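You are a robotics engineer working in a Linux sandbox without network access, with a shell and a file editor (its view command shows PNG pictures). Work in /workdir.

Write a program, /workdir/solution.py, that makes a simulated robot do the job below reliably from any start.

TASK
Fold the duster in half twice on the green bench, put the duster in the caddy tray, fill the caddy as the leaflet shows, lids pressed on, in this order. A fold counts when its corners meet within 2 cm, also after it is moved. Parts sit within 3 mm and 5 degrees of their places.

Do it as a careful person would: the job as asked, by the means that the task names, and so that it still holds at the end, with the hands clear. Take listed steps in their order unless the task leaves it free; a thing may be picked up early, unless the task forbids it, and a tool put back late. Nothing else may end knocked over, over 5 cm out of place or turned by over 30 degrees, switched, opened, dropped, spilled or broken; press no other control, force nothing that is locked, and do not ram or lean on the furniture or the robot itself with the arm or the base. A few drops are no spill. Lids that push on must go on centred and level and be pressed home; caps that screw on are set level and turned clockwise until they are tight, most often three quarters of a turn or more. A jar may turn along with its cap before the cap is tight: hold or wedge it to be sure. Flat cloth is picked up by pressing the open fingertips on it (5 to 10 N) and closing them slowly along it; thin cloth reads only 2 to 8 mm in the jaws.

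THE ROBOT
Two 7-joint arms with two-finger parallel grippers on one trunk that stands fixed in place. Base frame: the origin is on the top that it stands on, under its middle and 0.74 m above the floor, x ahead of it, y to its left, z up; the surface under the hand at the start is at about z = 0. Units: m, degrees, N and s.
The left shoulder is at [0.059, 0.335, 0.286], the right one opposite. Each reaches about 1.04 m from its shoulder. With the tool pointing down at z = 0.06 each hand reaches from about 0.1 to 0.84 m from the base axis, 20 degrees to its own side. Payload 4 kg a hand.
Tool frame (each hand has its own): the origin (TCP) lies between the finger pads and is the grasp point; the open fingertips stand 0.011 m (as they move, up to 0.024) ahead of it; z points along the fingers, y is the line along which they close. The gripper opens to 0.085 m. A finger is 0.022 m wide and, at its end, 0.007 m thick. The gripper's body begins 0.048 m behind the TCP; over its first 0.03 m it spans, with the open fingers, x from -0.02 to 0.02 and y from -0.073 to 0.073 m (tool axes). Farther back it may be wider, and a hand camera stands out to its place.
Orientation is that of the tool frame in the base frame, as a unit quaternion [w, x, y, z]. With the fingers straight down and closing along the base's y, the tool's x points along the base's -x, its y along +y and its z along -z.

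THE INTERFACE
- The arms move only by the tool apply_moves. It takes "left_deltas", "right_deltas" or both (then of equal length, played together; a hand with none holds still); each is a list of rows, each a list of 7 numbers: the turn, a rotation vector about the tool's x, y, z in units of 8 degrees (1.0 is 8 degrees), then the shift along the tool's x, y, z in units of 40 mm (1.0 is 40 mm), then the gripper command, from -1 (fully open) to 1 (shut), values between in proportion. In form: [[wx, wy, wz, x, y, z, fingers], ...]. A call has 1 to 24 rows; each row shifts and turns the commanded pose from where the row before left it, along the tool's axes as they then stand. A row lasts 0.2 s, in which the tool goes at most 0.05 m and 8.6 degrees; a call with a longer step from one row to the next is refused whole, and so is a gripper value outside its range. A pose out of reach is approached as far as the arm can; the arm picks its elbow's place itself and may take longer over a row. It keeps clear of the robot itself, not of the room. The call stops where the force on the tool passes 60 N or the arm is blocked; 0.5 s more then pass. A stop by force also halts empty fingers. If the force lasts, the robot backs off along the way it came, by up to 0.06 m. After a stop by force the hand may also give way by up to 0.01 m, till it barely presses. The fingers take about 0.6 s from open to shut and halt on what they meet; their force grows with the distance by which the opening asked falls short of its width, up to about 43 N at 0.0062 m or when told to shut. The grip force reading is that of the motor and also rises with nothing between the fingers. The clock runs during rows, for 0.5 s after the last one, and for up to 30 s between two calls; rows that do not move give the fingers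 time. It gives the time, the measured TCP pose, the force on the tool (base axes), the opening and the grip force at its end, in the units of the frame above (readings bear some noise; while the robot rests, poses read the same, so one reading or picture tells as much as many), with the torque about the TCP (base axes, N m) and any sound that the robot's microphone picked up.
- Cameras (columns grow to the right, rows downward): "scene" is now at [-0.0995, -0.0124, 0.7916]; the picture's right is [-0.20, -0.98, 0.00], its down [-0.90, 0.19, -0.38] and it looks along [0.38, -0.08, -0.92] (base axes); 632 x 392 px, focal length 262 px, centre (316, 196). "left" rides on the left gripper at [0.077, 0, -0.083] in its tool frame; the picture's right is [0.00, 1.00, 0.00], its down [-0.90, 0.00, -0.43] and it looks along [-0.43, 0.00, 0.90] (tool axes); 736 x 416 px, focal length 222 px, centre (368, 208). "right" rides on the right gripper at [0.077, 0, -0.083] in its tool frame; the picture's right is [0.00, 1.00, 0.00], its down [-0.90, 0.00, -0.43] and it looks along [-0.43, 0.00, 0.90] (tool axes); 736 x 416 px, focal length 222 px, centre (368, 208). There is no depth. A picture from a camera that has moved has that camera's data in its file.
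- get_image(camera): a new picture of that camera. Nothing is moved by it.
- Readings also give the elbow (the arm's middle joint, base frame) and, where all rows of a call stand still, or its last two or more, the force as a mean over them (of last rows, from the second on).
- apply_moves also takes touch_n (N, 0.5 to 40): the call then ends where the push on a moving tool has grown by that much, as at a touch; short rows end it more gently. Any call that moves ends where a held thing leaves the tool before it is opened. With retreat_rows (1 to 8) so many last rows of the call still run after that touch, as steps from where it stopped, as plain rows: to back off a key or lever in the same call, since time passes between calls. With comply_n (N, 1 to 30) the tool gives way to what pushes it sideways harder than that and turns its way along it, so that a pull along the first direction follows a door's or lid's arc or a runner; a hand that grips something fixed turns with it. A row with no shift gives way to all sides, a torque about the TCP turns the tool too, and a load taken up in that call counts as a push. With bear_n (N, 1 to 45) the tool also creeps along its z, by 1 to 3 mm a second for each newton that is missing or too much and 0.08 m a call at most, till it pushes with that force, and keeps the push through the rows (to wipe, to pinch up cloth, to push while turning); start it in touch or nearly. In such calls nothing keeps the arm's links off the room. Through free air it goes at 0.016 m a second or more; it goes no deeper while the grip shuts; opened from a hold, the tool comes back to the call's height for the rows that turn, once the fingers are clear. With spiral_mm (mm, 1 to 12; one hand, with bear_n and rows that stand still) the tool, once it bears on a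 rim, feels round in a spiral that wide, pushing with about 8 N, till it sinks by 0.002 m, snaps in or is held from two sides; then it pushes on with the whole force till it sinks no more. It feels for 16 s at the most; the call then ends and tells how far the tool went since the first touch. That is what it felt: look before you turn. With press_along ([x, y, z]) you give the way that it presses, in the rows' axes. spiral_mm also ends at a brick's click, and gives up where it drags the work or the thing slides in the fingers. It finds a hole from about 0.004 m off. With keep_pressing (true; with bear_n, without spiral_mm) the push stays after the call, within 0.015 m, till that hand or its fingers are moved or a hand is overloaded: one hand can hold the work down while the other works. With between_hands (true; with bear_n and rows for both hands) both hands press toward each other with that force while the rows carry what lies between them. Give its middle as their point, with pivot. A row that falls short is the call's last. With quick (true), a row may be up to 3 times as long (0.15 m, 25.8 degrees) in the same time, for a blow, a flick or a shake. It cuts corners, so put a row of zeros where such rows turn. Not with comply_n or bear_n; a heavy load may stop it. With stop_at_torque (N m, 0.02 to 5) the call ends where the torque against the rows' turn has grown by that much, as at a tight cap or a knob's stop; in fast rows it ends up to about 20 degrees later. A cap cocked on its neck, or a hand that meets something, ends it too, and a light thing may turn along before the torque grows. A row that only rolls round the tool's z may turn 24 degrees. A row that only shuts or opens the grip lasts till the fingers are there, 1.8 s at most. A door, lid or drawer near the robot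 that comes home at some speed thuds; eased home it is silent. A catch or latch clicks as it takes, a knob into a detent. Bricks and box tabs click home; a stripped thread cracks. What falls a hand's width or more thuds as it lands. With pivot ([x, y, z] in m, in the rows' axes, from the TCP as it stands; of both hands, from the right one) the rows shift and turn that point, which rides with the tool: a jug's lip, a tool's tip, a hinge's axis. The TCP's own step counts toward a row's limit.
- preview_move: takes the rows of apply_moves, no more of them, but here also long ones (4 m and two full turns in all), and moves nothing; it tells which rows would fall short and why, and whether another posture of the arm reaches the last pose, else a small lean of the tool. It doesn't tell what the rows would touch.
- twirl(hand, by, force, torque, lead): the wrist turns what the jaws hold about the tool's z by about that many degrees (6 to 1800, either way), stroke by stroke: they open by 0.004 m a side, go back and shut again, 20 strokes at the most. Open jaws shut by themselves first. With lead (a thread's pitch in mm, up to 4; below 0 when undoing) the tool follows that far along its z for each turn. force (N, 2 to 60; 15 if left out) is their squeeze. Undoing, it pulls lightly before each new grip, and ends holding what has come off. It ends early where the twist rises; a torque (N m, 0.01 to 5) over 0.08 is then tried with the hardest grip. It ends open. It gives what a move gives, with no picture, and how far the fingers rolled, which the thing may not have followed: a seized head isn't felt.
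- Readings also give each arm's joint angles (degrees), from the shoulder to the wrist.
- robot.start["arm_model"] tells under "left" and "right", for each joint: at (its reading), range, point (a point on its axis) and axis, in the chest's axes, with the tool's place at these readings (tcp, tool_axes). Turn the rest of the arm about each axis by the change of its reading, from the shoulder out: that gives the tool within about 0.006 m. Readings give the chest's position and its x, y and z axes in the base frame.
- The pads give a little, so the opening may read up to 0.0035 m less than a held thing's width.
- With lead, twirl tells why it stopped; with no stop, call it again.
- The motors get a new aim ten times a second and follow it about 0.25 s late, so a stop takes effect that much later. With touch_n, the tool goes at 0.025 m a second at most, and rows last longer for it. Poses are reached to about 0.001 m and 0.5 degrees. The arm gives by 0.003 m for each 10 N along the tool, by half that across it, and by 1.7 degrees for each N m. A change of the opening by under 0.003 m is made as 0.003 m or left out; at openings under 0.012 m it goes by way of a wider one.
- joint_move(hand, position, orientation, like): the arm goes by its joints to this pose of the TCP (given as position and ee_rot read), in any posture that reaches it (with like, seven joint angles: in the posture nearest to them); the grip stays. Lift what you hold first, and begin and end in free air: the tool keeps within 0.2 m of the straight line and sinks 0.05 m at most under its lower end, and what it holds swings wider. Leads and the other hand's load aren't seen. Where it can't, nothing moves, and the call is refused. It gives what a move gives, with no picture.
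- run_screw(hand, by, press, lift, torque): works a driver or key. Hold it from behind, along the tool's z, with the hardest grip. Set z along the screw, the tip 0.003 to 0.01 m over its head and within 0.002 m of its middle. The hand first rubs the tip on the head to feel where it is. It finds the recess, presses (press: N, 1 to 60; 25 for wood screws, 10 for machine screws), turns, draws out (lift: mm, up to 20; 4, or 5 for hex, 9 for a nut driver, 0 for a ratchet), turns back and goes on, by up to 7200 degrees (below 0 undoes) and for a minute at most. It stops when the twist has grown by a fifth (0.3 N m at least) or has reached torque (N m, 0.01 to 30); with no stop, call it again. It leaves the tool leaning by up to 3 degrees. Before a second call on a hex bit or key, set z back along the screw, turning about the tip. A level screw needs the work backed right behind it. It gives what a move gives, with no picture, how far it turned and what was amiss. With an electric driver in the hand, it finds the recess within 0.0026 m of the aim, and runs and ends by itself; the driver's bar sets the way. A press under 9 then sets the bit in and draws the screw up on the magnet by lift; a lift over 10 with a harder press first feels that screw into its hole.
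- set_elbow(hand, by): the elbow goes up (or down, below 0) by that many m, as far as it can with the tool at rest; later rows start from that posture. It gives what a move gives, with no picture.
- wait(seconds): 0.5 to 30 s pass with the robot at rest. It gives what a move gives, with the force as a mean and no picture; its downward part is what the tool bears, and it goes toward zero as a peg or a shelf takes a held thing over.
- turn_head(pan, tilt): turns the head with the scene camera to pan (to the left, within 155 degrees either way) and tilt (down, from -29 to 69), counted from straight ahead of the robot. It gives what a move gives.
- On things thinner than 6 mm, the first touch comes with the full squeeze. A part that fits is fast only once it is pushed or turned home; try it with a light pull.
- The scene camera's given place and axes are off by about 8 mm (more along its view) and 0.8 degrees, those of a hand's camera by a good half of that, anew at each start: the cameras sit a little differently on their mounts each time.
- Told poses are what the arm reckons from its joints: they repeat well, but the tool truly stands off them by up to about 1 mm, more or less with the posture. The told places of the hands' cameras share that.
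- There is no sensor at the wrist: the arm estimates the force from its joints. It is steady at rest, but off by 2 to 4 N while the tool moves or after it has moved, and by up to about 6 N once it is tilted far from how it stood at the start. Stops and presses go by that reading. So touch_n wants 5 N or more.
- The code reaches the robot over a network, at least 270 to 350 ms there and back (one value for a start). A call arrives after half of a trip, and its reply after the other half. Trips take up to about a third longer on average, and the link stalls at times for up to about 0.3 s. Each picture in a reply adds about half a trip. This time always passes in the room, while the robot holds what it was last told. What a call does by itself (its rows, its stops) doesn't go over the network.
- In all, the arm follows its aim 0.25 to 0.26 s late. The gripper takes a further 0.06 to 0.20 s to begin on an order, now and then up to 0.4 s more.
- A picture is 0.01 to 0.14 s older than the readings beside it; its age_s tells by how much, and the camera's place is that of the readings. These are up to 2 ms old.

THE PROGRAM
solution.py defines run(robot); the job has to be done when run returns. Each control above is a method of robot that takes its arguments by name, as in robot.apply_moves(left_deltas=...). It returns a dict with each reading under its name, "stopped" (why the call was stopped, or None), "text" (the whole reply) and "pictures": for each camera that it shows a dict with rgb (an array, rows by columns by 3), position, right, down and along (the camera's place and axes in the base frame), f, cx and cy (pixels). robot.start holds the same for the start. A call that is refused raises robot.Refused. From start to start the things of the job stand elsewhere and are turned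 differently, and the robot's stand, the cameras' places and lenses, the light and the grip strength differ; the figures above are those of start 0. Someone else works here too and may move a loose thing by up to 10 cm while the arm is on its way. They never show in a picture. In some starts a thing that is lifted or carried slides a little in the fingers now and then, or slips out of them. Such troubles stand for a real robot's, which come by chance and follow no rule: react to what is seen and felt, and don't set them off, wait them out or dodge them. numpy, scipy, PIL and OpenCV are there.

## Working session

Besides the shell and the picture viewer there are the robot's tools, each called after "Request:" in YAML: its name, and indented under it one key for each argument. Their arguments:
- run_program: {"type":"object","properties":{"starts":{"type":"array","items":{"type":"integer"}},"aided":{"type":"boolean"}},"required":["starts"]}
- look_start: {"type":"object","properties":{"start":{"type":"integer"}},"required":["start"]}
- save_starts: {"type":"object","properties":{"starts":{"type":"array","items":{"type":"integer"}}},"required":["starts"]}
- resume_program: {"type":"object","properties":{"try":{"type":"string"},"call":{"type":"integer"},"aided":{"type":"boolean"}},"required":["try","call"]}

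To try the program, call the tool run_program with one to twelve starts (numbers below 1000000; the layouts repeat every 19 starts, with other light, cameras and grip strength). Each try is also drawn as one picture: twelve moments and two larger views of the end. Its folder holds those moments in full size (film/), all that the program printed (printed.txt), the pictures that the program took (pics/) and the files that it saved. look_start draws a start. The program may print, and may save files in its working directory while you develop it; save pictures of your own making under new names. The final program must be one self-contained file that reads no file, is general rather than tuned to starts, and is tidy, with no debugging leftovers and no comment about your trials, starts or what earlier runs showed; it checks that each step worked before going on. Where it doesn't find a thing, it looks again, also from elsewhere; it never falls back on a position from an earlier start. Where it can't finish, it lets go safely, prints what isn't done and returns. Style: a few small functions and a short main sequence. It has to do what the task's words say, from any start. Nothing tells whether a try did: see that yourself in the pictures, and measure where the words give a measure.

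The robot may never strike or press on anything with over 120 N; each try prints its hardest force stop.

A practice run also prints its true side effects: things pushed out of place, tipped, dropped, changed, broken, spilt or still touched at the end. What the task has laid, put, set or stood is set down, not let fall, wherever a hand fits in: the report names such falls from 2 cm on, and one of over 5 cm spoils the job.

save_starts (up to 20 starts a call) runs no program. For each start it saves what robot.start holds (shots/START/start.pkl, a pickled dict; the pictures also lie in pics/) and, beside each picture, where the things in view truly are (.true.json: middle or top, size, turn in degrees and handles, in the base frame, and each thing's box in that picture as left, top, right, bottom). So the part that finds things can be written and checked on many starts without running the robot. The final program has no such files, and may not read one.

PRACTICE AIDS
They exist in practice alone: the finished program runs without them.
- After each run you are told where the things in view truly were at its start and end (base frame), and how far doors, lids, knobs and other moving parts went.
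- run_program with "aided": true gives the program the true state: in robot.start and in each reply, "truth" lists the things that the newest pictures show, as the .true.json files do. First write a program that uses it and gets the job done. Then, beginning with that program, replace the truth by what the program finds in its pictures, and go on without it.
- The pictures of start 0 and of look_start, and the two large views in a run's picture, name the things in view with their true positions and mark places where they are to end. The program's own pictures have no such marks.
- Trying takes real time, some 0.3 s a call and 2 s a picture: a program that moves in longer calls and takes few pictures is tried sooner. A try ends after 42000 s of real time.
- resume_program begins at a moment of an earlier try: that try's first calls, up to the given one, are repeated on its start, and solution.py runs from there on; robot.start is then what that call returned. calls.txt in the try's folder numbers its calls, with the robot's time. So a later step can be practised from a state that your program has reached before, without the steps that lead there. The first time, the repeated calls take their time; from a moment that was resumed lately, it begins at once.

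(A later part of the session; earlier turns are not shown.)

```bash
cd /workdir && cat src/40_see.py src/45_shape.py src/50_caddy.py
```

```text
# ---------------------------------------------------------------- pictures

# Shades as seen against the grey board: log brightness, log red/green, log green/blue, then the spread of each.
SHADES = [("green", (-0.60, -0.16, 0.14), (0.35, 0.05, 0.045)),
          ("grey", (0.05, 0.00, 0.00), (0.28, 0.02, 0.02)),
          ("cream", (-0.08, 0.035, 0.08), (0.30, 0.02, 0.03)),
          ("wood", (-0.18, 0.21, 0.39), (0.28, 0.04, 0.07)), ("wood", (-0.85, 0.26, 0.45), (0.30, 0.04, 0.07)),
          ("amber", (-0.62, 0.31, 0.90), (0.28, 0.04, 0.20)), ("amber", (-0.55, 0.27, 0.60), (0.28, 0.04, 0.10)),
          ("yellow", (-0.15, 0.20, 1.00), (0.35, 0.05, 0.25)),
          ("blue", (-0.66, -0.38, -0.30), (0.30, 0.13, 0.08)),
          ("red", (-0.80, 0.82, 0.12), (0.30, 0.16, 0.08)),
          ("brown", (-0.90, 0.34, 0.25), (0.32, 0.07, 0.07)), ("brown", (-0.45, 0.24, 0.10), (0.22, 0.06, 0.05)),
          ("brown", (-0.02, 0.11, 0.02), (0.20, 0.035, 0.025)),
          ("black", (-1.25, 0.03, 0.02), (0.35, 0.035, 0.045)), ("black", (-1.90, 0.13, 0.13), (0.45, 0.06, 0.07)),
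          ("black", (-0.55, 0.015, -0.025), (0.25, 0.02, 0.02))]
METAL, GOLD = "grey or cream", "yellow or amber or wood or cream"
COLOURS = [*dict.fromkeys(name for name, _, _ in SHADES), METAL, GOLD, "amber or cream", "blue or cream", "cream or cream"]


@dataclass
class Picture:
    """One camera picture, white-balanced, with the camera's place."""
    rgb: np.ndarray
    camera: np.ndarray
    focal: float
    centre: np.ndarray
    free: np.ndarray    # pixels that the robot's own hands do not cover

    def project(self, points):
        local = (np.asarray(points) - self.camera[:3, 3]) @ self.camera[:3, :3]
        return local[..., :2] / np.maximum(local[..., 2:], 1e-3) * self.focal + self.centre

    def rays(self, pixels):
        flat = (np.asarray(pixels) - self.centre) / self.focal
        return unit(np.concatenate([flat, np.ones_like(flat[..., :1])], axis=-1) @ self.camera[:3, :3].T)

    def on_level(self, pixels, height):
        rays = self.rays(pixels)
        return self.camera[:3, 3] + rays * (height - self.camera[2, 3]) / np.minimum(rays[..., 2:], -1e-3)

    def cells(self, pixels):
        """Row and column indices; what falls outside lands on the border, which is never free."""
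        return tuple((pixels[..., 1 - k] + 0.5).clip(0, self.free.shape[k] - 1).astype(int) for k in (0, 1))

    @cached_property
    def tones(self):
        logs = np.log(cv2.GaussianBlur(self.rgb, (0, 0), 0.7) + 0.04)
        return logs @ np.float32([[1 / 3, 1, 0], [1 / 3, -1, 1], [1 / 3, 0, -1]])

    @cached_property
    def chances(self):
        """How likely each pixel is to have each of the colours."""
        likely = np.array([(1 + np.square(self.tones - np.float32(mean)) @ np.float32(spread) ** -2 / 8) ** -6
                           for _, mean, spread in SHADES])
        belongs = np.float32([[name in colour for name, _, _ in SHADES] for colour in COLOURS])
        return np.tensordot(belongs, likely / (likely.sum(axis=0) + 1e-4), 1)

    def chance(self, *colours):
        return sum(self.chances[COLOURS.index(colour)] for colour in colours)


def sample(image, pixels):
    """Image values at pixel places of any shape; 0 outside the image."""
    pixels = np.asarray(pixels, np.float32)
    flat = pixels.reshape(-1, 2)
    padded = np.r_[flat, np.zeros((512 - len(flat) % 512, 2), np.float32)].reshape(-1, 512, 2)
    values = cv2.remap(image.astype(np.float32, copy=False), padded, None, cv2.INTER_LINEAR)
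    return values.reshape(-1, *image.shape[2:])[:len(flat)].reshape(*pixels.shape[:-1], *image.shape[2:])


def blobs(mask, smallest=1):
    """Connected parts of a mask, largest first."""
    count, labels, stats, _ = cv2.connectedComponentsWithStats(mask.astype(np.uint8))
    areas = stats[:, cv2.CC_STAT_AREA]
    return [labels == i for i in sorted(range(1, count), key=lambda i: -areas[i]) if areas[i] >= smallest]


def grown(mask, by):
    disc = cv2.getStructuringElement(cv2.MORPH_ELLIPSE, (2 * abs(by) + 1,) * 2)
    return (cv2.dilate if by > 0 else cv2.erode)(mask.astype(np.uint8), disc) > 0


def white_of(rgb):
    """What the grey board would look like, judged by the green bench."""
    smooth = cv2.blur(rgb, (5, 5)).reshape(-1, 3) + 1
    green = smooth[(smooth[:, 1] / np.sqrt(smooth[:, 0] * smooth[:, 2]) > 1.12) & (smooth[:, 1] > 0.97 * smooth[:, 0])]
    if len(green) < 3000:
        raise Trouble("the green bench is not in view")
    return np.float32(np.median(green / green[:, 1:2], axis=0) * np.percentile(green[:, 1], 65) / (0.53, 0.63, 0.545))


def hand_hulls(opening):
    """Corner points of the convex pieces of a gripper, in its tool frame."""
    half, tip = opening / 2, fingertip(opening)
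    pad = [(x, y, z) for x in (-0.012, 0.012) for y, z in
           ((half - 0.001, tip + 0.001), (half + 0.009, tip + 0.001), (half - 0.001, tip - 0.04), (half + 0.016, tip - 0.04))]
    link = [(x, y, z) for x in (-0.02, 0.02) for y, z in
            ((half + 0.001, tip - 0.04), (half + 0.03, tip - 0.044), (half / 2 + 0.052, -0.07), (0.005, -0.07))]
    palm = list(itertools.product((-0.02, 0.038), (-0.036, 0.036), (-0.085, -0.058)))
    return [np.array(piece) * [1, side, 1] for piece in (pad, link, palm) for side in (1, -1)]


def picture_of(rig, camera, shot):
    rgb = shot["rgb"].astype(np.float32)
    if camera not in rig.white:
        rig.white[camera] = white_of(rgb)
    axes = Rotation.from_matrix(np.transpose([shot["right"], shot["down"], shot["along"]])).as_matrix()
    before, after = rig.mount.get(camera, (np.eye(4), np.eye(4)))
    picture = Picture(rgb / rig.white[camera], before @ pose(shot["position"], axes) @ after, shot["f"],
                      np.array([shot["cx"], shot["cy"]]) - 0.5, np.pad(np.ones(np.subtract(rgb.shape[:2], 4), np.uint8), 2))
    for hand in HANDS:
        for piece in hand_hulls(rig.width(hand)):
            corners = apply(rig.tool(hand), piece)
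            if hand == camera or ((corners - picture.camera[:3, 3]) @ axes[:, 2]).min() > 0.01:
                cv2.fillConvexPoly(picture.free, cv2.convexHull(picture.project(corners).clip(-9000, 9000).astype(np.int32)), 0)
    return picture


def look(rig, camera):
    return picture_of(rig, camera, rig.robot.get_image(camera=camera)["pictures"][camera])


# ---------------------------------------------------------------- shapes, and fitting them to pictures

class Solid:
    """A profile (radius, height in mm, colour up to the next ring) swept round a rectangular core."""

    def __init__(self, profile, core=(0, 0), at=(0, 0, 0)):
        self.radii, self.heights = np.array([ring[:2] for ring in profile]).T / 1000
        self.colours = np.array([COLOURS.index(ring[2]) for ring in profile[:-1]])
        self.borders = np.diff([COLOURS.index(ring[2].split()[0]) for ring in profile[:-1]]) != 0
        self.core, self.at = np.array(core) / 1000, np.array(at) / 1000
        base, outward = [], []
        for quarter, signs in enumerate(((1, 1), (-1, 1), (-1, -1), (1, -1))):
            corner, arc = np.r_[self.core * signs, 0], np.arange(5, 90, 10) if self.radii.max() > 0.001 else (1, 89)
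            side = np.r_[self.core * (-signs[1], signs[0]), 0] - corner
            shares = np.linspace(0.03, 0.97, int(np.ceil(np.sqrt(norm(side)) * 45)))
            base += [corner] * len(arc) + [corner + share * side for share in shares]
            outward += [heading(90 * quarter + a) for a in [*arc, *[90] * len(shares)]]
        self.outward, self.round = np.array(outward), np.cross(Z, outward)
        self.rings = (self.at + np.array(base) * (self.radii > 0)[:, None, None]
                      + self.radii[:, None, None] * self.outward + self.heights[:, None, None] * Z)
        self.slopes = np.diff(self.rings, axis=0)
        self.normals = unit(np.cross(self.round, self.slopes))

    def distance(self, points):
        p = points - self.at
        q = np.abs(p[..., :2]) - self.core
        side = norm(np.maximum(q, 0)) + np.minimum(q.max(axis=-1), 0) - np.interp(p[..., 2], self.heights[1:-1], self.radii[1:-1])
        end = np.maximum(self.heights[0] - p[..., 2], p[..., 2] - self.heights[-1])
        return np.hypot(np.maximum(side, 0), np.maximum(end, 0)) + np.minimum(np.maximum(side, end), 0)

    def edges(self, eye):
        """Outline and colour borders seen from the eye: points, directions, the way inward and the colour there."""
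        facing = ((eye - self.rings[:-1]) * self.normals).sum(axis=-1)
        below, above = facing[:-1] > 0, facing[1:] > 0
        ring, k = np.nonzero((below != above) | below & above & self.borders[:, None])
        band = ring + above[ring, k]
        found = [(self.rings[ring + 1, k], self.round[k],
                  unit(self.slopes[band, k]) * np.where(above[ring, k], 1, -1)[:, None], self.colours[band])]
        after = np.roll(facing, -1, axis=1)
        for band, k in zip(*np.nonzero(facing * after < 0)):
            slope, share = self.slopes[band, k], facing[band, k] / (facing[band, k] - after[band, k])
            count = int(norm(slope) / 0.0025)
            start = self.rings[band, k] * (1 - share) + self.rings[band, (k + 1) % facing.shape[1]] * share
            found.append((start + ((np.arange(count) + 0.5) / max(count, 1))[:, None] * slope, np.tile(unit(slope), (count, 1)),
                          np.tile(-self.normals[band, k], (count, 1)), np.full(count, self.colours[band])))
        return [np.concatenate(column) for column in zip(*found)]

    def skin(self, count, rng):
        """Points spread evenly over the surface, with their normals and colours."""
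        band, k = np.indices(self.slopes.shape[:2]).reshape(2, -1).repeat(16, axis=1)
        share = rng.random((len(band), 1))
        points = self.rings[band, k] + share * self.slopes[band, k]
        after = np.roll(self.rings, -1, axis=1)[band, k] + share * np.roll(self.slopes, -1, axis=1)[band, k]
        area = np.cumsum(norm(np.cross(after - points, self.slopes[band, k])))
        chosen = np.searchsorted(area, (np.arange(count) + 0.5) / count * area[-1])
        return points[chosen], self.normals[band, k][chosen], self.colours[band[chosen]]


class Shape:
    """One or several solids that move as one."""

    def __init__(self, *solids, count=160):
        self.solids, rng = solids, np.random.default_rng(0)
        points, normals, colours = (np.concatenate(c) for c in zip(*(solid.skin(count, rng) for solid in solids)))
        bare = ~self.holds(points + 0.002 * normals)
        self.points, self.normals, self.colours = points[bare], normals[bare], colours[bare]
        self.hull = np.concatenate([solid.rings[:, ::2].reshape(-1, 3) for solid in solids])

    def holds(self, points):
        return np.any([solid.distance(points) < -0.0004 for solid in self.solids], axis=0)

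    def edges(self, eye):
        points, *rest = (np.concatenate(column) for column in zip(*(solid.edges(eye) for solid in self.solids)))
        hidden = self.holds(points + np.geomspace(0.0015, 0.06, 12)[:, None, None] * unit(eye - points)).any(axis=0)
        return [column[~hidden] for column in (points, *rest)]


def likeness(shape, frames, pictures):
    """From -1 to 1 for each pose: how well the colours of the shape agree with the pictures."""
    points, agreed, seen = apply(frames, shape.points), 0, 0
    worth = np.where(shape.colours == COLOURS.index(METAL), 1, 2)    # metal looks like the board, so it proves nothing
    for picture in pictures:
        cells = picture.cells(picture.project(points))
        eyes = np.einsum("nji,nj->ni", frames[:, :3, :3], picture.camera[:3, 3] - frames[:, :3, 3])
        weights = np.maximum(unit(eyes) @ shape.normals.T, 0) * picture.free[cells]
        agreed += (weights * (worth * picture.chances[(shape.colours, *cells)] - 1)).sum(axis=1)
        seen += weights.sum(axis=1)
    return agreed / (seen + 0.05 * len(shape.points))


def edge_matches(shape, frame, picture, reach):
    """Search across each edge of the shape: its points, the normals and pixels found, and how clear each is."""
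    points, along, inward, colours = shape.edges(apply(inv(frame), picture.camera[:3, 3]))
    pixels, ahead, inside = (picture.project(apply(frame, points + 0.001 * v)) for v in (0, along, inward))
    tangents = unit(ahead - pixels)
    normals = tangents[:, ::-1] * [1, -1]
    normals *= np.where(((inside - pixels) * normals).sum(axis=1) > 0, -1, 1)[:, None]
    offsets = np.arange(-reach - 1.5, reach + 1.6, 0.5)
    spots = pixels[:, None] + offsets[:, None] * normals[:, None]
    shades = np.mean([sample(picture.rgb, spots + side * tangents[:, None]) for side in (-1, 0, 1)], axis=0)
    steps = norm(shades[:, 3:] - shades[:, :-3])
    own = picture.chances[(colours[:, None], *picture.cells(spots))]
    clear = steps[:, 1:-1] / (norm(shades[:, 4:-1] + shades[:, 1:-4]) / 2 + 0.3)
    peaks = (steps[:, 1:-1] >= steps[:, :-2]) & (steps[:, 1:-1] > steps[:, 2:])
    middle = offsets[2:-3] + 0.25
    merit = peaks * np.sqrt(clear) * (0.6 + 0.5 * (own[:, :-5] - own[:, 5:])) * np.exp(-0.5 * (middle / reach) ** 2)
    rows, best = np.arange(len(points)), merit.argmax(axis=1)
    before, top, after = (steps[rows, best + k] for k in range(3))
    found = middle[best] + 0.25 * ((after - before) / np.maximum(2 * top - before - after, 1e-6)).clip(-1, 1)
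    weights = (clear[rows, best] / 0.12).clip(0, 1) ** 2 * (merit[rows, best] > 0)
    usable = picture.free[picture.cells(spots[:, [0, len(offsets) // 2, -1]])].all(axis=1)
    return [column[usable] for column in (points, normals, pixels + found[:, None] * normals, weights)]


def nudge(values):
    return pose(values[:3], Rotation.from_rotvec(values[3:6]).as_matrix())


def fit_edges(sightings, arrange, spreads, reaches):
    """Least squares over values with these spreads, for pairs of shape and picture; arrange(values) gives the poses.

    Gives the values and, per pair, how many edge points are borne out and how many were looked for."""
    values, spreads = np.zeros(len(spreads)), np.array(spreads)

    def misses(trial, matches):
        return np.concatenate([((picture.project(apply(frame, points)) - found) * normals).sum(axis=1)
                               for (_, picture), frame, (points, normals, found, _) in zip(sightings, arrange(trial), matches)])

    for reach in reaches:
        matches = [edge_matches(shape, frame, picture, reach) for (shape, picture), frame in zip(sightings, arrange(values))]
        clarity, miss = np.concatenate([m[3] for m in matches]), misses(values, matches)
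        effect = np.transpose([misses(values + 1e-3 * step, matches) - miss for step in np.diag(spreads)]) / 1e-3
        step = np.zeros(len(values))
        for _ in range(4):
            weights = clarity / (1 + ((miss + effect @ step) / (0.25 * reach)) ** 2) / (0.5 * reach) ** 2
            step = -np.linalg.solve(effect.T * weights @ effect + np.eye(len(step)), effect.T * weights @ miss + values / spreads)
        values = values + step * spreads
    borne = np.split(clarity * np.exp(-0.5 * ((miss + effect @ step) / 0.6) ** 2), np.cumsum([len(m[0]) for m in matches])[:-1])
    return values, np.array([(b.sum(), len(b)) for b in borne])


# ---------------------------------------------------------------- the caddy, and the cameras' true places

def block(xs, ys, zs, colour):
    profile = [(0, zs[0], colour), (0.01, zs[0], colour), (0.01, zs[1], colour), (0, zs[1])]
    return Solid(profile, (np.ptp(xs) / 2, np.ptp(ys) / 2), (np.mean(xs), np.mean(ys), 0))


CADDY = Shape(block((-98, 98), (-22, 180), (12, 40), "wood"), block((-98, 98), (-180, -22), (12, 28), "wood"))
BOARD = Shape(block((-210, 110), (-283, 187), (0, 12), "grey"))
STATION = Shape(*CADDY.solids, *BOARD.solids, block((-270, 125), (-350, 250), (-1, 0), "green"), count=500)
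CAMERA = (0.077, 0, -0.083)


def slide(values):
    return nudge(np.r_[values[:2], 0, 0, 0, values[2]])


def find_room(pictures):
    """Rough place of the caddy on its board."""
    frames = np.array([pose((x, y, 0)) for x in np.arange(0.25, 0.6, 0.012) for y in np.arange(-0.4, 0.15, 0.012)])
    scores = likeness(STATION, frames, pictures)
    return Room(*[frames[scores.argmax()]] * 2) if scores.max() > 0.15 else None


def find_leaflet(room, pictures):
    """Narrow down where the leaflet stands: where its foot hides the green bench."""
    ys = np.arange(-0.4, 0.35, 0.005)
    points = apply(room.board, [[(0.17, y, z) for z in (0.02, 0.03, 0.04)] for y in ys])
    cells = [p.cells(p.project(points)) for p in pictures]
    green = sum(p.free[c] * (2 * p.chance("green")[c] - 1) for p, c in zip(pictures, cells)).mean(axis=1).clip(-1, 1)
    middle = min(ys[42:-42], key=lambda y: green[np.abs(ys - y) < 0.21].sum())
    if green[np.abs(ys - middle) < 0.21].mean() < -0.6:
        room.leaflet = middle - 0.225, middle + 0.225


def calibrate(rig, hand, pictures, tools, doubt):
    """Find how a hand's camera truly sits, from views of caddy and board taken with the hand turned different ways."""
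    drift = pose(np.mean([apply(tool, CAMERA) - p.camera[:3, 3] for p, tool in zip(pictures, tools)], axis=0))
    shape, room = Shape(*CADDY.solids, *BOARD.solids), rig.room
    values, borne = fit_edges(
        [(shape, p) for p in pictures],
        lambda v: [p.camera @ inv(drift @ p.camera @ nudge(v[3:])) @ room.caddy @ slide(v) for p in pictures],
        [doubt, doubt, doubt, 0.005, 0.005, 0.01, 0.008, 0.008, 0.008], (24, 16, 16, 12, 9, 9, 6, 6, 4, 4, 3, 2, 2, 2))
    if borne[:, 0].sum() < 0.45 * borne[:, 1].sum():
        raise Trouble(f"the caddy is not clearly seen by the {hand} hand")
    rig.mount[hand] = drift, nudge(values[3:])
    room.board = room.caddy = room.caddy @ slide(values)
    for picture in pictures:
        picture.camera = drift @ picture.camera @ nudge(values[3:])


def track_caddy(room, pictures, doubt=0.001, reaches=(6, 4, 3, 2, 2)):
    """Follow the caddy, which is loose. Tells whether it is still about where it was."""
    values, borne = fit_edges([(CADDY, p) for p in pictures], lambda v: [room.caddy @ slide(v)] * len(pictures),
                              (doubt, doubt, 5 * doubt), reaches)
    log('  caddy', (values * 1000).round(1), borne.round().tolist())
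    if there := borne[:, 0].sum() > 0.25 * borne[:, 1].sum():
        room.caddy = room.caddy @ slide(values)
    return there
```

```bash
cd /workdir && cat src/55_parts.py src/60_plan.py
```

```text
# ---------------------------------------------------------------- the parts, and finding them

ALL_ROUND = range(0, 360, 15)


@dataclass(eq=False)
class Part:
    """A part with its frame in the middle of its foot, z up when it stands as in the leaflet."""
    name: str
    shape: Shape
    colour: str                 # the colour that gives it away
    home: np.ndarray            # its place on the caddy
    holds: list                 # where the fingers may take it: height, width and turns about its axis
    lying: float = 90           # its tilt when it lies on its side
    frame: np.ndarray = None    # where it was last seen

    @property
    def height(self):
        return self.shape.solids[0].heights[-1]

    @property
    def size(self):
        return np.ptp(self.shape.hull, axis=0).max()

    @property
    def round(self):
        return not self.shape.solids[0].core.any()

    def middle(self, frame):
        return apply(frame, Z * self.height / 2)


def tin(colour, y):
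    profile = [(0, 0, METAL), (25, 0, METAL), (25, 27, METAL), (23.4, 27, colour), (0, 27)]
    return Part(colour + " tin", Shape(Solid(profile)), colour, pose((0.003, y, 0.018)), [(0.021, 0.05, ALL_ROUND)])


def lid(colour, y):
    profile = [(0, 0, colour), (27.5, 0, colour), (27.5, 7.9, colour), (27.2, 8.5, colour), (21.1, 9.4, GOLD), (19.4, 9.5, colour), (0, 9.8)]
    return Part(colour + " lid", Shape(Solid(profile)), colour, pose((0.003, y, 0.037)),
                [(0.006, 0.055, ALL_ROUND), (0.0075, 0.055, ALL_ROUND)])


def bottle(name, colour, y):
    profile = [(0, 0, colour), (15, 0, colour), (15, 18, colour + " or cream"), (15, 43, colour), (15, 56, colour),
               (8.5, 65, "black"), (9, 65.5, "black"), (9, 82, "black"), (0, 82)]
    return Part(name + " bottle", Shape(Solid(profile)), colour, pose((0.070, y, 0.018)), [(0.044, 0.03, ALL_ROUND)])


def leaflet_parts():
    """The parts in the order of the leaflet's steps, with the places that it shows."""
    knob = [(0, 0, "black"), (15, 0, "black"), (15, 9.5, "red"), (15, 14, "red"), (8, 19, "red"), (8, 27, "red"),
            (11.4, 37, "red"), (10.5, 42, "red"), (7, 46, "red"), (0, 46)]
    brush = [(0, 0, "black"), (3.5, 0, "black"), (3, 17, "brown"), (5, 17.1, "brown"), (5, 29.3, "brown"),
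             (4, 30.5, "brown"), (0, 30.5)]
    return [tin("black", -0.142), tin("brown", -0.064), lid("black", -0.142), lid("brown", -0.064),
            bottle("oil", "amber", -0.055), bottle("cleaner", "blue", -0.103), bottle("cream", "cream", -0.151),
            Part("brush", Shape(Solid(brush, core=(34.2, 8.5))), "brown", pose((-0.066, -0.078, 0.018), turn(Z, 90)),
                 [(0.023, 0.028, (0, 180)), (0.023, 0.08, (90, 270))], 87),
            Part("knob", Shape(Solid(knob)), "red", pose((-0.066, -0.152, 0.018)),
                 [(0.036, 0.0228, ALL_ROUND), (0.009, 0.03, ALL_ROUND)], 97)]


def ground(rig, points):
    """Height of what a loose thing would rest on below these points."""
    heights = np.zeros(points.shape[:-1])
    for shape, frame in ((BOARD, rig.room.board), (CADDY, rig.room.caddy)):
        local = apply(inv(frame), points)
        for solid in shape.solids:
            over = (np.abs(local[..., :2] - solid.at[:2]) < solid.core).all(axis=-1)
            heights[over] = min(solid.heights[-1], 0.028)
    return heights


def rested(rig, part, middles, turns):
    """Poses with these turns that touch the ground below these middles."""
    frames = np.tile(np.eye(4), (len(middles), 1, 1))
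    frames[:, :3, :3] = turns.as_matrix()
    frames[:, :3, 3] = middles - frames[:, :3, 2] * part.height / 2
    points = apply(frames, part.shape.hull[::3])
    frames[:, 2, 3] += (ground(rig, points) - points[..., 2]).max(axis=1)
    return frames


def settled(rig, part, frame):
    """The pose in which the part truly rests, if this one is close to it; else None."""
    tilt = angle_between(frame[:3, 2], Z)
    rest = min((0, part.lying, 180), key=lambda rest: abs(rest - tilt))
    exact = about(part.middle(frame), pose((0, 0, 0), turn(np.cross(Z, frame[:3, 2]) + 1e-9, rest - tilt))) @ frame
    drop = apply(exact, part.shape.hull)[:, 2].min() - ground(rig, part.middle(frame)[None])[0]
    return shifted(exact, -drop * Z) if abs(rest - tilt) < 7 and abs(drop) < 0.005 else None


def guesses(rig, part, pictures, spot):
    """The two ways to rest near a spot that suit the pictures' colours best."""
    rng, count, best = np.random.default_rng(0), 400, []
    for tilts in ((0, 0, 20), (90, 90, 90, 75, 105, 180)):
        angles = np.c_[rng.uniform(0, 360, count), rng.choice(tilts, count), rng.choice([0, 180] if tilts[0] else range(0, 360, 30), count)]
        frames = rested(rig, part, spot + rng.normal(0, 0.011, (count, 3)), Rotation.from_euler("ZXZ", angles, degrees=True))
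        for shift, twist in ((0.005, 0.2), (0.003, 0.13), (0.002, 0.08), (0.001, 0.04), (0, 0)):
            top = frames[np.argsort(-likeness(part.shape, frames, pictures))[:10 if shift > 0.002 else 3]]
            frames = top.repeat(90 // len(top), axis=0)
            frames = np.r_[top, rested(rig, part, frames[:, :3, 3] + frames[:, :3, 2] * part.height / 2 + rng.normal(0, shift, (90, 3)),
                                       Rotation.from_rotvec(rng.normal(0, twist, (90, 3))) * Rotation.from_matrix(frames[:, :3, :3]))]
        best.append(top[0])
    return best


def refine(part, frame, pictures, spreads=(0.005,) * 3 + (0.2,) * 3, reaches=(5, 4, 3, 3, 2, 2)):
    """Fit a pose to the edges in the pictures. Also gives how well edges and colours then agree, 1 at best."""
    def moved(values):
        return about(part.middle(frame), nudge(values)) @ frame

    values, borne = fit_edges([(part.shape, p) for p in pictures], lambda v: [moved(v)] * len(pictures), spreads, reaches)
    colours = (likeness(part.shape, moved(values)[None], pictures)[0] + 1) / 2
    odds = 0.7 if moved(values)[2, 2] < -0.5 else 1    # a bare underside has few edges to get wrong
    return moved(values), odds * colours * borne[:, 0].sum() / (borne[:, 1].sum() + 10)


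def spots_of(rig, colour, pictures):
    """Places over the bench that look this colour from all sides."""
    grid = np.stack(np.meshgrid(np.arange(0.06, 0.76, 0.007), np.arange(-0.57, 0.62, 0.007) + rig.room.board[1, 3], (0.015, 0.025, 0.04)), -1)
    grid = grid.reshape(-1, 3)
    grid = grid[rig.room.distance(grid) > 0.002]
    cells = [p.cells(p.project(grid)) for p in pictures]
    seen = np.array([p.free[c] for p, c in zip(pictures, cells)])
    votes = (seen * [cv2.blur(p.chance(colour), (5, 5))[c] for p, c in zip(pictures, cells)]).sum(axis=0) / (seen.sum(axis=0) + 0.7)
    spots = []
    while len(spots) < 9 and votes.max() > 0.22:
        near = (norm((grid - grid[votes.argmax()])[:, :2]) < 0.025) & (votes > 0.7 * votes.max())
        spots.append(grid[near].mean(axis=0))
        votes[norm((grid - spots[-1])[:, :2]) < 0.035] = 0
    return spots


def find_parts(rig, parts, pictures, others=()):
    """Set the frames of the parts that the pictures show, and forget those of the rest."""
    spots, found = {colour: spots_of(rig, colour, pictures) for colour in {part.colour for part in parts}}, []
    for part in parts:
        part.frame = None
        frames = np.array([frame for spot in spots[part.colour] for frame in guesses(rig, part, pictures, spot)]).reshape(-1, 4, 4)
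        found += [(part, *refine(part, frame, pictures)) for frame in frames[likeness(part.shape, frames, pictures) > -0.25]]
    for part, frame, quality in sorted(found, key=lambda f: -f[2]):
        taken = [other.middle(other.frame) for other in (*parts, *others) if other.frame is not None]
        if part.frame is None and quality > 0.25 and all(norm(part.middle(frame) - middle) > 0.027 for middle in taken):
            part.frame = frame
    return found


# ---------------------------------------------------------------- planning how to move a part

HAND = "right"
REACHES_IN = (0.011, 0), (0.007, 0), (0.004, 0), (0.002, 0.005)    # how far the pads go past a hold, and aside of it


@dataclass
class Move:
    """How a part is to be held, as the tool's pose in its frame, and where it is to go."""
    part: Part
    grip: np.ndarray
    width: float
    goal: np.ndarray = None
    homeward: bool = False

    @property
    def opening(self):
        return min(self.width + 0.016, FULL_OPEN)

    def backed(self, tool, share=1.0):
        """The pose from which the hand closes in on this one, just clear of the part."""
        return shifted(tool, -share * (0.03 + self.part.height / 2) * unit(tool[..., :3, 2] - Z))


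def fitness(rig, move, tools):
    """Cost of gripping or letting go at these tool poses; infinite where the arm has no room or reach."""
    cost = (angle_between(tools[:, :3, 2], -Z) / 35) ** 2 + 6 * np.abs(tools[:, 2, 1])
    cost[tools[:, 2, 2] > -0.4] = np.inf
    for back, jaws in ((0, move.width), (0, move.opening), (0.4, move.opening), (1, move.opening)):
        live = np.nonzero(np.isfinite(cost))[0]
        joints = rig.arms[HAND].elbow_up(move.backed(tools[live], back))
        centres, radii = arm_balls(joints, move.backed(tools[live], back), hand_balls(jaws))
        span, room = norm(joints[:, 2] - joints[:, 0]), rig.gaps(centres, radii, [move.part])
        aside = rig.gaps(centres + 0.012 * Z, radii, [move.part])
        fine = (span > 0.256) & (span < 0.7) & (room > 0.0008) & (rig.own_gaps(centres, radii) > 0.012)
        cost[live] += np.where(fine, np.exp(-np.abs(aside) / 0.005) + np.exp(-np.abs(room) / 0.001) + 0.3 * np.exp((0.256 - span) / 0.015), np.inf)
    return cost


def picks_of(rig, part):
    """Ways to take a part where it lies: cost, move and the grip's turn about the part's axis, the cheapest first."""
    picks = []
    for rank, (height, width, spins) in enumerate(part.holds):
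        for pitch, (depth, aside) in itertools.product((0, 15, 22, *range(30, 140, 15)), REACHES_IN):
            for lean in {pitch, -pitch}:
                axes = downward(0, lean)
                grip = pose(Z * height - axes @ (np.sign(lean) * aside, 0, fingertip(width) - depth), axes)
                grips = np.array([spun(spin) @ grip for spin in spins])
                if (part.frame @ grips)[:, 2, 2].min() < -0.4:
                    costs = 2 * rank + 0.008 / depth + fitness(rig, Move(part, grip, width), part.frame @ grips)
                    picks += [(costs[i], Move(part, grips[i], width), spins[i]) for i in np.argsort(costs)[:4] if costs[i] < np.inf]
    return sorted(picks, key=lambda pick: pick[0])


def free_spots(rig, part):
    """Level places, clear of other things and handy for the arm, nearest to the part first."""
    spots = apply(rig.room.board, [(x, y, 0) for x in np.arange(-0.2, 0.2, 0.02) for y in np.arange(-0.5, 0.5, 0.02)])
    spots[:, 2] = ground(rig, spots)
    around = spots[:, None] + [(part.size / 2 + 0.012) * heading(a) for a in range(0, 360, 30)]
    reach = norm((spots - rig.arms[HAND].points[1])[:, :2])
    fine = (ground(rig, around) == spots[:, 2:]).all(axis=1) & (spots[:, 2] < 0.02) & (reach > 0.29) & (reach < 0.62)
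    fine &= rig.room.distance(spots + 0.12 * Z) > 0.075
    for other in rig.parts:
        if other is not part and other.frame is not None:
            fine &= norm((spots - other.middle(other.frame))[:, :2]) > (part.size + other.size) / 2 + 0.015
    spots, chosen = spots[fine], []
    for spot in spots[np.argsort(norm(spots - part.frame[:3, 3]))]:
        if len(chosen) < 5 and all(norm(spot - other) > 0.09 for other in chosen):
            chosen.append(spot)
    return chosen


def goals_of(rig, part, spin, tilt, spot):
    """Poses for a part gripped with this turn: at home, or else resting on a spot, tipped about the line of the jaws."""
    if spot is None:
        return np.array([rig.room.caddy @ part.home @ spun(yaw) for yaw in range(0, 360, 30 if part.round else 180)])
    turns = Rotation.from_euler("ZYZ", [(yaw, t, -spin) for yaw in range(0, 360, 30) for t in {tilt, -tilt}], degrees=True)
    return rested(rig, part, np.tile(spot, (len(turns), 1)), turns)


def moves_to(rig, part, picks, tilt, spot):
    """Moves to such goals that have room at both ends, the cheapest first."""
    moves = []
    for cost, move, spin in picks:
        if len(moves) > (200 if tilt else 60) or angle_between(move.grip[:3, 2], -Z) > 66 + tilt:
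            continue
        goals, pick = goals_of(rig, part, spin, tilt, spot), part.frame @ move.grip
        turning = turned_by(inv(pick) @ goals @ move.grip) + turned_by(inv(rig.tool(HAND)) @ pick) / 2
        costs = cost + turning / 120 + fitness(rig, move, goals @ move.grip)
        moves += [(costs[i], replace(move, goal=goals[i], homeward=spot is None))
                  for i in np.argsort(costs)[:12 if tilt else 2] if costs[i] < np.inf]
    return [move for _, move in sorted(moves, key=lambda m: m[0])]


def options(rig, part, lay=True):
    """Moves home, then moves that stand the part up, then moves that lay it so that it can be stood up next."""
    if part.round and abs(part.frame[2, 2]) < 0.999:
        part.frame = part.frame @ spun(bearing(part.frame[2, :2]))
    frame, picks, spots = part.frame, picks_of(rig, part), free_spots(rig, part)
    for spot in [None] * bool(frame[2, 2] > 0.9999) + spots:
        yield from moves_to(rig, part, picks, 0, spot)[:8]
    for spot in spots if lay and frame[2, 2] < 0.7 else []:
        moves = moves_to(rig, part, picks, 70 if part.height < 0.02 else part.lying, spot)
        for i, move in enumerate(moves):
            if all(angle_between(move.goal[:3, 2], other.goal[:3, 2]) > 40 for other in moves[:i]):
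                part.frame = move.goal
                onward = next(options(rig, part, lay=False), None)
                part.frame = frame
                if onward:
                    yield move


def carry_path(rig, move, pick):
    """Tool poses from the pick to just over the goal, as low as the hand and its load allow."""
    start, end = shifted(pick, 0.015 * Z), shifted(move.goal @ move.grip, (0.025 if move.homeward else 0.015) * Z)
    load = apply(inv(move.grip), move.part.shape.hull[::3])
    balls = np.vstack([hand_balls(move.width), np.c_[load, np.zeros(len(load))]])
    for top in np.arange(0.03, 0.25, 0.015):
        path = [raised(start, top), raised(end, top)]
        rows = spaced([np.array(path)], 0.05, 25, ease=False)[0]
        if rig.gaps(apply(rows, balls[:, :3]), balls[:, 3], [move.part]).min() > 0.011:
            break
    return [*path, end]


def plan_move(rig, part):
    """The best move that the arm can play from end to end, and the way to its start."""
    for move in itertools.islice(options(rig, part), 40):
        pick, place = part.frame @ move.grip, move.goal @ move.grip
        path = [move.backed(pick), pick, *carry_path(rig, move, pick), place, move.backed(place)]
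        rig.opening[HAND] = move.opening
        if len(rig.traces(HAND, rough_rows(path)[0], [part])[0]) and (way := rig.way(HAND, path, [part])):
            return move, way
    raise Trouble(f"no way to take the {part.name}")
```

```bash
cd /workdir && cat src/70_fill.py dev/exp7.py dev/devlib.py dev/rec.py dev/off.py dev/t_cal.py dev/lg.sh
```

```text
# ---------------------------------------------------------------- filling the caddy

# Places to look from: x and y from the caddy's middle, height, yaw and lean.
SURVEY = {"right": [(0, -0.08, 0.17, 0, -10), (-0.11, -0.25, 0.2, 0, -12), (-0.05, -0.34, 0.18, -90, -15),
                    (-0.10, 0.02, 0.17, -90, -15), (-0.08, -0.10, 0.18, -180, 0)],
          "left": [(-0.07, 0.15, 0.17, 180, -15), (-0.05, 0.08, 0.17, 270, -15)]}
CLOSE = (10, 7, 5, 3, 3, 2, 2)


def view(rig, hand, place):
    rig.travel(hand, pose(rig.room.board[:3, 3] + place[:3], downward(*place[3:])))
    return look(rig, hand)


def survey(rig, parts, pictures=None):
    """Find these parts anew."""
    rig.jaws({HAND: FULL_OPEN})
    pictures = pictures or [view(rig, HAND, place) for place in SURVEY[HAND]]
    track_caddy(rig.room, pictures, 0.005, (12, 9, 6, 4, 3, 2, 2))
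    find_parts(rig, parts, pictures, [p for p in rig.parts if p not in parts])
    for part in parts:
        if part.frame is not None and (rest := settled(rig, part, part.frame)) is not None:
            part.frame = rest
    log('  survey', rig.robot.n, [p.name for p in parts if p.frame is None])


def look_at(rig, part, spreads):
    """Fit a part's pose again to a close picture."""
    frame, quality = refine(part, part.frame, [look(rig, HAND)], spreads, CLOSE)
    note(rig, 'look', part, frame, quality, part.frame)
    if quality < 0.2:
        raise Trouble(f"the {part.name} is not where it should be")
    part.frame = frame


def take(rig, move):
    """From just above the part, look closely, close in and grip it."""
    part = move.part
    flat = settled(rig, part, part.frame) is not None
    look_at(rig, part, (0.004, 0.004, 1e-5, 1e-5, 1e-5, 0.1) if flat else (0.002, 0.002, 0.0005, 0.02, 0.02, 0.03))
    pick = part.frame @ move.grip
    rig.glide({HAND: [move.backed(pick, 0.8)]}, 0.08)
    if rig.glide({HAND: [pick]}, 0.025, touch_n=7) and norm(rig.tool(HAND)[:3, 3] - pick[:3, 3]) > 0.003:
        raise Trouble(f"the fingers met something beside the {part.name}")
    rig.jaws({HAND: move.width - 0.008}, 6)
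    log('  gripped', round(rig.width(HAND) - move.width, 4), rig.state['right_gripper_force'])
    if abs(rig.width(HAND) - move.width + 0.001) > 0.004:
        raise Trouble(f"the {part.name} is not in the fingers")
    grip = inv(part.frame) @ rig.tool(HAND)
    move.grip = shifted(grip, -grip[:3, 1] * (grip[:3, 1] @ grip[:3, 3]))


def check_grip(rig, move):
    """See how the part sits in the fingers, for it may have slid, and where the caddy is."""
    part, picture = move.part, look(rig, HAND)
    held = inv(move.grip)

    def moved(values):
        return about(part.middle(held), nudge(values)) @ held

    values, borne = fit_edges([(part.shape, picture)], lambda v: [rig.tool(HAND) @ moved(v)],
                              (0.003, 0.0003, 0.003, 0.003, 0.08, 0.003), CLOSE)
    log('  inhand', rig.robot.n, (values[:3] * 1000).round(1), np.degrees(values[4]).round(1), borne.round())
    note(rig, 'held', part, rig.tool(HAND) @ moved(values), 0, rig.tool(HAND) @ held)
    move.grip = inv(moved(values))
    if move.homeward:
        before = rig.room.caddy
        if not track_caddy(rig.room, [picture]):
            raise Trouble("the caddy is not where it was")
        move.goal = rig.room.caddy @ inv(before) @ move.goal


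def put(rig, move):
    """Lower the part onto its goal, feeling for the pocket if it lands on the rim, and let go."""
    place = move.goal @ move.grip
    rig.settle(HAND, shifted(place, 0.016 * Z), 0.0003)
    touched = rig.glide({HAND: [shifted(place, -0.005 * Z)]}, 0.012, touch_n=6)
    log('  touched', touched, ((rig.tool(HAND) - place)[:3, 3] * 1000).round(1), rig.force(HAND))
    if move.homeward and rig.tool(HAND)[2, 3] - place[2, 3] > 0.005:
        rig.play({HAND: [[0] * 6 + [rig.command(HAND)]] * 4}, bear_n=10, spiral_mm=4, press_along=(-rig.tool(HAND)[2, :3]).tolist())
        log('  SPIRAL', ((rig.tool(HAND) - place)[:3, 3] * 1000).round(1), rig.force(HAND), rig.state['text'][-400:])
    rig.jaws({HAND: move.opening}, 4)
    rig.glide({HAND: [move.backed(rig.tool(HAND))]}, 0.08)
    move.part.frame = move.goal


def press_lid(rig, part):
    """Push a lid with the shut fingertips on its middle, harder and harder until it snaps on."""
    top = pose(apply(part.frame, Z * part.height) + Z * fingertip(0), downward(bearing(-rig.tool(HAND)[:3, 0])))
    rig.jaws({HAND: 0})
    rig.travel(HAND, shifted(top, 0.02 * Z), top, ignore=rig.parts)
    rig.glide({HAND: [shifted(top, -0.004 * Z)]}, 0.012, touch_n=6)
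    for force in (20, 30, 38, 45):
        rig.play({HAND: [[0] * 6 + [1]] * 8}, bear_n=force)
        log('  lid press', force, ((rig.tool(HAND) - top)[:3, 3] * 1000).round(1), rig.force(HAND))
        if "snap" in rig.heard:
            break
    rig.glide({HAND: [shifted(top, 0.03 * Z)]}, 0.05)
    if "snap" not in rig.heard:
        raise Trouble(f"the {part.name} has not snapped on")


def move_part(rig, part):
    """Make one move with a part. Tells whether it then sits in its place."""
    move, way = plan_move(rig, part)
    log(part.name, 'call', rig.robot.n, 't', rig.robot.t, 'home', move.homeward, 'tilt', round(angle_between(part.frame[:3, 2], Z)),
        'pitch', [round(angle_between((f @ move.grip)[:3, 2], -Z)) for f in (part.frame, move.goal)], 'swings', len(way[1]))
    rig.heard.clear()
    rig.jaws({HAND: move.opening})
    rig.go(HAND, way)
    take(rig, move)
    try:
        rig.glide({HAND: carry_path(rig, move, rig.tool(HAND))}, 0.12)
        check_grip(rig, move)
    except Trouble:
        if rig.width(HAND) > move.width - 0.005:
            rig.glide({HAND: [shifted(rig.tool(HAND), -0.15 * Z)]}, 0.025, touch_n=6)
        raise
    put(rig, move)
    look_at(rig, part, (0.002, 0.002, 0.002, 0.05, 0.05, 0.05))
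    if not move.homeward:
        part.frame = settled(rig, part, part.frame)
        return False
    if norm(part.middle(part.frame) - part.middle(move.goal)) > 0.0045 or angle_between(part.frame[:3, 2], Z) > 7:
        raise Trouble(f"the {part.name} does not sit in its place")
    part.frame = move.goal
    if part.name.endswith("lid"):
        press_lid(rig, part)
    return True


def let_go(rig, hand):
    """Open the fingers a little and lift the hand clear."""
    rig.jaws({hand: min(rig.width(hand) + 0.016, FULL_OPEN)}, 3)
    tool = rig.tool(hand)
    rig.glide({hand: [raised(tool, min(tool[2, 3] + 0.07, 0.16))]}, 0.08)


def fill_caddy(rig):
    for done, part in enumerate(rig.parts):
        for _ in range(8):
            try:
                if part.frame is None:
                    survey(rig, rig.parts[done:])
                if part.frame is not None and move_part(rig, part):
                    break
            except Trouble as trouble:
                log('TROUBLE', trouble)
                print(f"{part.name}: {trouble}")
                part.frame = None
                let_go(rig, HAND)
        else:
            print(f"GAVE UP {part.name}")
def truth_of(rig,part,m):
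    T=rig.robot.truth or []; T=T['things'] if isinstance(T,dict) else T
    T=[t for t in T if t['name'].split()[-1]==part.name.split()[-1] and t['name'].split()[0] in('small','polish','shine') and ('bottle' not in part.name or part.name in t['name'])]
    return min(T,key=lambda t:norm(m-t['centre'])) if T else None
def note(rig,tag,part,frame,q,ref):
    m=part.middle(frame); T=truth_of(rig,part,m)
    log(' ',tag,rig.robot.n,'q',round(q,2),'d',((m-part.middle(ref))*1000).round(1),'ang',round(angle_between(frame[:3,2],ref[:3,2]),1),*(['true-est',((T['centre']-m)*1000).round(1),'tilt',T['tilt']] if T else []))
def run(robot):
    rig=Rig(Spy(robot))
    rig.room=find_room([look(rig,'scene')])
    rig.glide({h:[pose(level(rig.tool(h)[:3,3],.24),downward())] for h in HANDS})
    rig.travel('left',pose(rig.room.board[:3,3]+[-.02,.5,.2],downward(0,-15)))
    P,T=zip(*[(view(rig,HAND,p),rig.tool(HAND)) for p in SURVEY[HAND]])
    calibrate(rig,HAND,P,T,.02); find_leaflet(rig.room,P); log('caddy',rig.room.caddy[:3,3],bearing(rig.room.caddy[:3,0]),rig.room.leaflet)
    rig.parts=leaflet_parts(); survey(rig,rig.parts,P)
    fill_caddy(rig)
    view(rig,HAND,SURVEY[HAND][0])
import pickle, time, sys
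_T0=time.time()
_LOG=open('log.txt','w') if __name__!='__main__' else sys.stdout
def log(*a):
    print(f'[{time.time()-_T0:5.0f}]',*[np.round(x,4).tolist() if isinstance(x,(np.ndarray,np.floating,float)) else x for x in a],file=_LOG,flush=True)
class Spy:
    def __init__(s,robot):
        s._r=robot; s.start=robot.start; s.Refused=robot.Refused; s.n=0; s.truth=robot.start.get('truth'); s.f=open('calls.pkl','wb'); s.t=0
        pickle.dump(('start',{},{k:v for k,v in robot.start.items() if k!='pictures'}),s.f)
    def __getattr__(s,n):
        def f(**kw):
            s.n+=1
            r=getattr(s._r,n)(**kw)
            s.t=r.get('time_s',s.t)
            if 'truth' in r and r['pictures']: s.truth=r['truth']
            d={k:v for k,v in r.items() if k!='pictures'}; d['cams']={c:{k:v for k,v in p.items() if k!='rgb'} for c,p in r['pictures'].items()}
            pickle.dump((n,kw,d),s.f); s.f.flush()
            if r.get('stopped') and 'as much' not in r['stopped']: log('  call',s.n,r['stopped'])
            for k,v in r.items():
                if 'sound' in k or 'heard' in k or 'out of reach' in k: log('  call',s.n,k,v)
            return r
        return f
def true_things(rig,name):
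    T=rig.robot.truth; T=T['things'] if isinstance(T,dict) else T
    return [t for t in T if t['name']==name]
def true_duster(rig,cam='scene',tag=''):
    rig.robot.get_image(camera=cam); t=true_things(rig,'duster')
    if t:
        C=np.array(t[0]['own_corners']); log(tag,'call',rig.robot.n,'t',rig.robot.t,'duster',t[0]['own_corners'],t[0]['lies_open'],t[0]['top_z']); return C
def info(rig,h,tag=''):
    L=rig.state; log(tag,h,'call',rig.robot.n,'t',L['time_s'],'p',L[h+'_position'],'F',L[h+'_wrist_force'],'w',L[h+'_grip_width'],'g',L[h+'_gripper_force'],'J',L[h+'_joint angles'])
# recorded pictures of a run, as Picture objects
import sys,glob,json,pickle,cv2,numpy as np; sys.path.insert(0,'/workdir/dev')
from off import load_src
from mont import mont
def calls(run):
    f=open(run+'/calls.pkl','rb'); out=[]
    try:
        while True: out.append(pickle.load(f))
    except (EOFError,pickle.UnpicklingError): return out
class Stub:
    def __init__(s,start): s.start=start
class Rec:
    def __init__(s,ns,run):
        s.ns=ns; s.run=run; s.calls=calls(run); st=s.calls[0][2]; s.rig=ns['Rig'](Stub(st)); s.shots=[]; files=sorted(f for f in glob.glob(run+'/pics/*.png') if '/000_' not in f); k=0; state=st; s.truth={}
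        for i,(n,kw,d) in enumerate(s.calls):
            if 'left_position' in d: state=d
            t=d.get('truth') or []; t=t['things'] if isinstance(t,dict) else t
            for x in t:
                if 'centre' in x: s.truth.setdefault((x['name'],tuple(x['centre'])),x)
            if n=='get_image': s.shots.append(dict(cam=kw['camera'],file=files[k],state=state,meta=d['cams'][kw['camera']],truth=t,call=i)); k+=1
    def pic(s,i):
        x=s.shots[i]; s.rig.state=x['state']; return s.ns['picture_of'](s.rig,x['cam'],dict(x['meta'],rgb=cv2.imread(x['file'])[:,:,::-1]))
    def pics(s,cam): return [s.pic(i) for i,x in enumerate(s.shots) if x['cam']==cam]
    def true(s,name): return [t for t in s.truth.values() if t['name']==name]
def bgr(p,scale=1):
    im=np.clip(p.rgb[:,:,::-1]*170,0,255).astype(np.uint8)
    return cv2.resize(im,None,fx=scale,fy=scale,interpolation=cv2.INTER_CUBIC) if scale!=1 else im.copy()
def dots(im,px,col,scale=1,r=1):
    for u,v in (np.asarray(px).reshape(-1,2)+.5)*scale-.5:
        if -50<u<9000 and -50<v<9000: cv2.circle(im,(int(round(u*4)),int(round(v*4))),r*4,col,-1,cv2.LINE_AA if r>1 else 8,2)
def draw(ns,im,p,shape,frame,col=(255,0,255),scale=1,r=1):
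    e=shape.edges(ns['apply'](np.linalg.inv(frame),p.camera[:3,3]))[0]; dots(im,p.project(ns['apply'](frame,e)),col,scale,r)
PAL={'green':(60,120,60),'grey':(170,170,170),'wood':(70,130,190),'amber':(0,140,255),'yellow':(0,255,255),'blue':(255,80,0),'cream':(230,255,255),'red':(0,0,255),'brown':(30,50,110),'black':(0,0,0),'metal':(255,200,200),'gold':(0,200,200)}
def classes(ns,p): 
    im=(np.einsum('chw,ck->hwk',p.chances,np.array([PAL.get(c,(0,0,0)) for c in ns['COLOURS']],np.float32))+(1-p.chance(*[c for c in ns['COLOURS'] if c in PAL]))[...,None]*[255,0,255]).clip(0,255).astype(np.uint8); return im
def calibrated(ns,s,run=None,hands=('right',)):
    r=Rec(ns,run or f'runs/013_start{s}'); rig=r.rig; rig.room=ns['find_room']([r.pic(0)]); out={}
    for h in hands:
        I=[i for i,x in enumerate(r.shots) if x['cam']==h]
        if not run: I=I[:1]+I[2:] if h=='right' else I[1:4]
        P=[];T=[]
        for i in I: P.append(r.pic(i)); T.append(rig.tool(h))
        ns['calibrate'](rig,h,P,T,.02 if h=='right' else .002); out[h]=P
    return r,out
# offline stand-in for the robot: kinematics only
import pickle,glob,sys,numpy as np
sys.path.insert(0,'/workdir/dev')
def load_src(*extra):
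    src=''.join(open(f).read() for f in sorted(glob.glob('/workdir/src/*.py')))+open('/workdir/dev/devlib.py').read()+''.join(open(f).read() for f in extra)
    import types
    m=types.ModuleType('__main__'); ns=m.__dict__; exec(compile(src,'/tmp/all.py','exec'),ns); open('/tmp/all.py','w').write(src); return ns
class Fake:
    class Refused(Exception): pass
    def __init__(s,ns,start):
        s.ns=ns; s.start=pickle.load(open(f'/workdir/shots/{start}/start.pkl','rb')); s.st=dict(s.start); s.t=0; s.n=0
        s.arms={h:ns['Arm'](s.start['arm_model'][h],s.start['chest position']) for h in ('left','right')}
        s.q={h:np.radians(s.start[h+'_joint angles']) for h in s.arms}; s.rig=None; s.verbose=True
    def reply(s):
        st=dict(s.st); st['stopped']=None; s.n+=1
        for h,a in s.arms.items():
            T=a.forward(s.q[h][None])[0][0]; x,y,z,w=s.ns['Rotation'].from_matrix(T[:3,:3]).as_quat()
            st[h+'_position']=T[:3,3].tolist(); st[h+'_ee_rot']=[w,x,y,z]; st[h+'_joint angles']=np.degrees(s.q[h]).round(1).tolist()
        st['time_s']=round(s.t,1); s.st=st; return st
    def apply_moves(s,left_deltas=None,right_deltas=None,**kw):
        R=s.ns['Rotation']; rows={h:r for h,r in (('left',left_deltas),('right',right_deltas)) if r}
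        T={h:s.arms[h].forward(s.q[h][None])[0][0] for h in rows}; n=len(next(iter(rows.values()))); worst={h:[1,99,True] for h in rows}; stop=None
        for i in range(n):
            for h in rows:
                r=np.array(rows[h][i]); assert np.linalg.norm(r[:3])*8<=8.6 and np.linalg.norm(r[3:6])*.04<=.05,r
                T[h]=T[h]@s.ns['pose'](r[3:6]*.04,R.from_rotvec(r[:3]*8,degrees=True).as_matrix())
                q,ok=s.arms[h].solve(T[h],s.q[h][None],12); s.q[h]=q[0]; worst[h][2]&=bool(ok[0]); s.st[h+'_grip_width']=(1-r[6])/2*.085
            s.t+=.2
            if s.rig:
                old=s.rig.state; s.rig.state=s.reply(); s.n-=1
                for h in rows:
                    worst[h][0]=min(worst[h][0],s.rig.clearance(h,s.q[h][None])[0]); worst[h][1]=min(worst[h][1],s.arms[h].slack(s.q[h]))
                s.rig.state=old
            if 'touch_n' in kw and min(t[2,3] for t in T.values())<.026: stop='as much as was asked'; break
        s.t+=.9
        for h,w in worst.items():
            if s.verbose and (w[0]<-.003 or w[1]<0 or not w[2]): print('   !! call',s.n+1,h,'clear',round(w[0],3),'slack',round(w[1],1),'reached',w[2],np.degrees(s.q[h]).round(),T[h][:3,3].round(3))
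        r=s.reply(); r['stopped']=stop; return r
    def joint_move(s,hand,position,orientation,like):
        s.t+=np.abs(np.degrees(s.q[hand])-like).max()/22+.9; s.q[hand]=np.radians(like); return s.reply()
    def wait(s,seconds): s.t+=seconds; return s.reply()
    def turn_head(s,**k): return s.reply()
import sys,time; sys.path.insert(0,'/workdir/dev')
from rec import *
ns=load_src(); globals().update({k:v for k,v in ns.items() if k[:2]!='__'}); ns['log']=lambda *a:None
def first(run):
    r=Rec(ns,run); rig=r.rig; rig.room=find_room([r.pic(0)])
    I=[i for i,x in enumerate(r.shots) if x['cam']=='right']; P=[];T=[]
    for i in (I[:1]+I[2:6] if '013' in run else I[:5]): P.append(r.pic(i)); T.append(rig.tool('right'))
    c=np.array([t for t in r.calls[0][2]['truth'] if t['name']=='care caddy'][0]['centre'])
    return r,I,P,T,level(c)
if __name__=='__main__':
    r,I,P,T,c=first('runs/015_start23'); calibrate(r.rig,'right',P,T,.02)
    out=[]
    for p in (P[0],r.pic(I[8])):
        im=bgr(p,3); draw(ns,im,p,CADDY,r.rig.room.caddy,scale=3)
        u,v=(p.project(apply(r.rig.room.caddy,(0,-.03,.03)))*3).astype(int); u=np.clip(u,520,736*3-520); v=np.clip(v,300,416*3-300); out.append(im[v-300:v+300,u-520:u+520])
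    cv2.imwrite('v/a.png',np.vstack(out))
#!/bin/bash
# lg.sh run start : compact log
sed -E 's/^\[ *[0-9]+\] //; s/np.float64//g; s/; the commanded pose is now the measured one//; s/, /,/g' runs/$1_start$2/log.txt | cut -c1-${3:-120}
```

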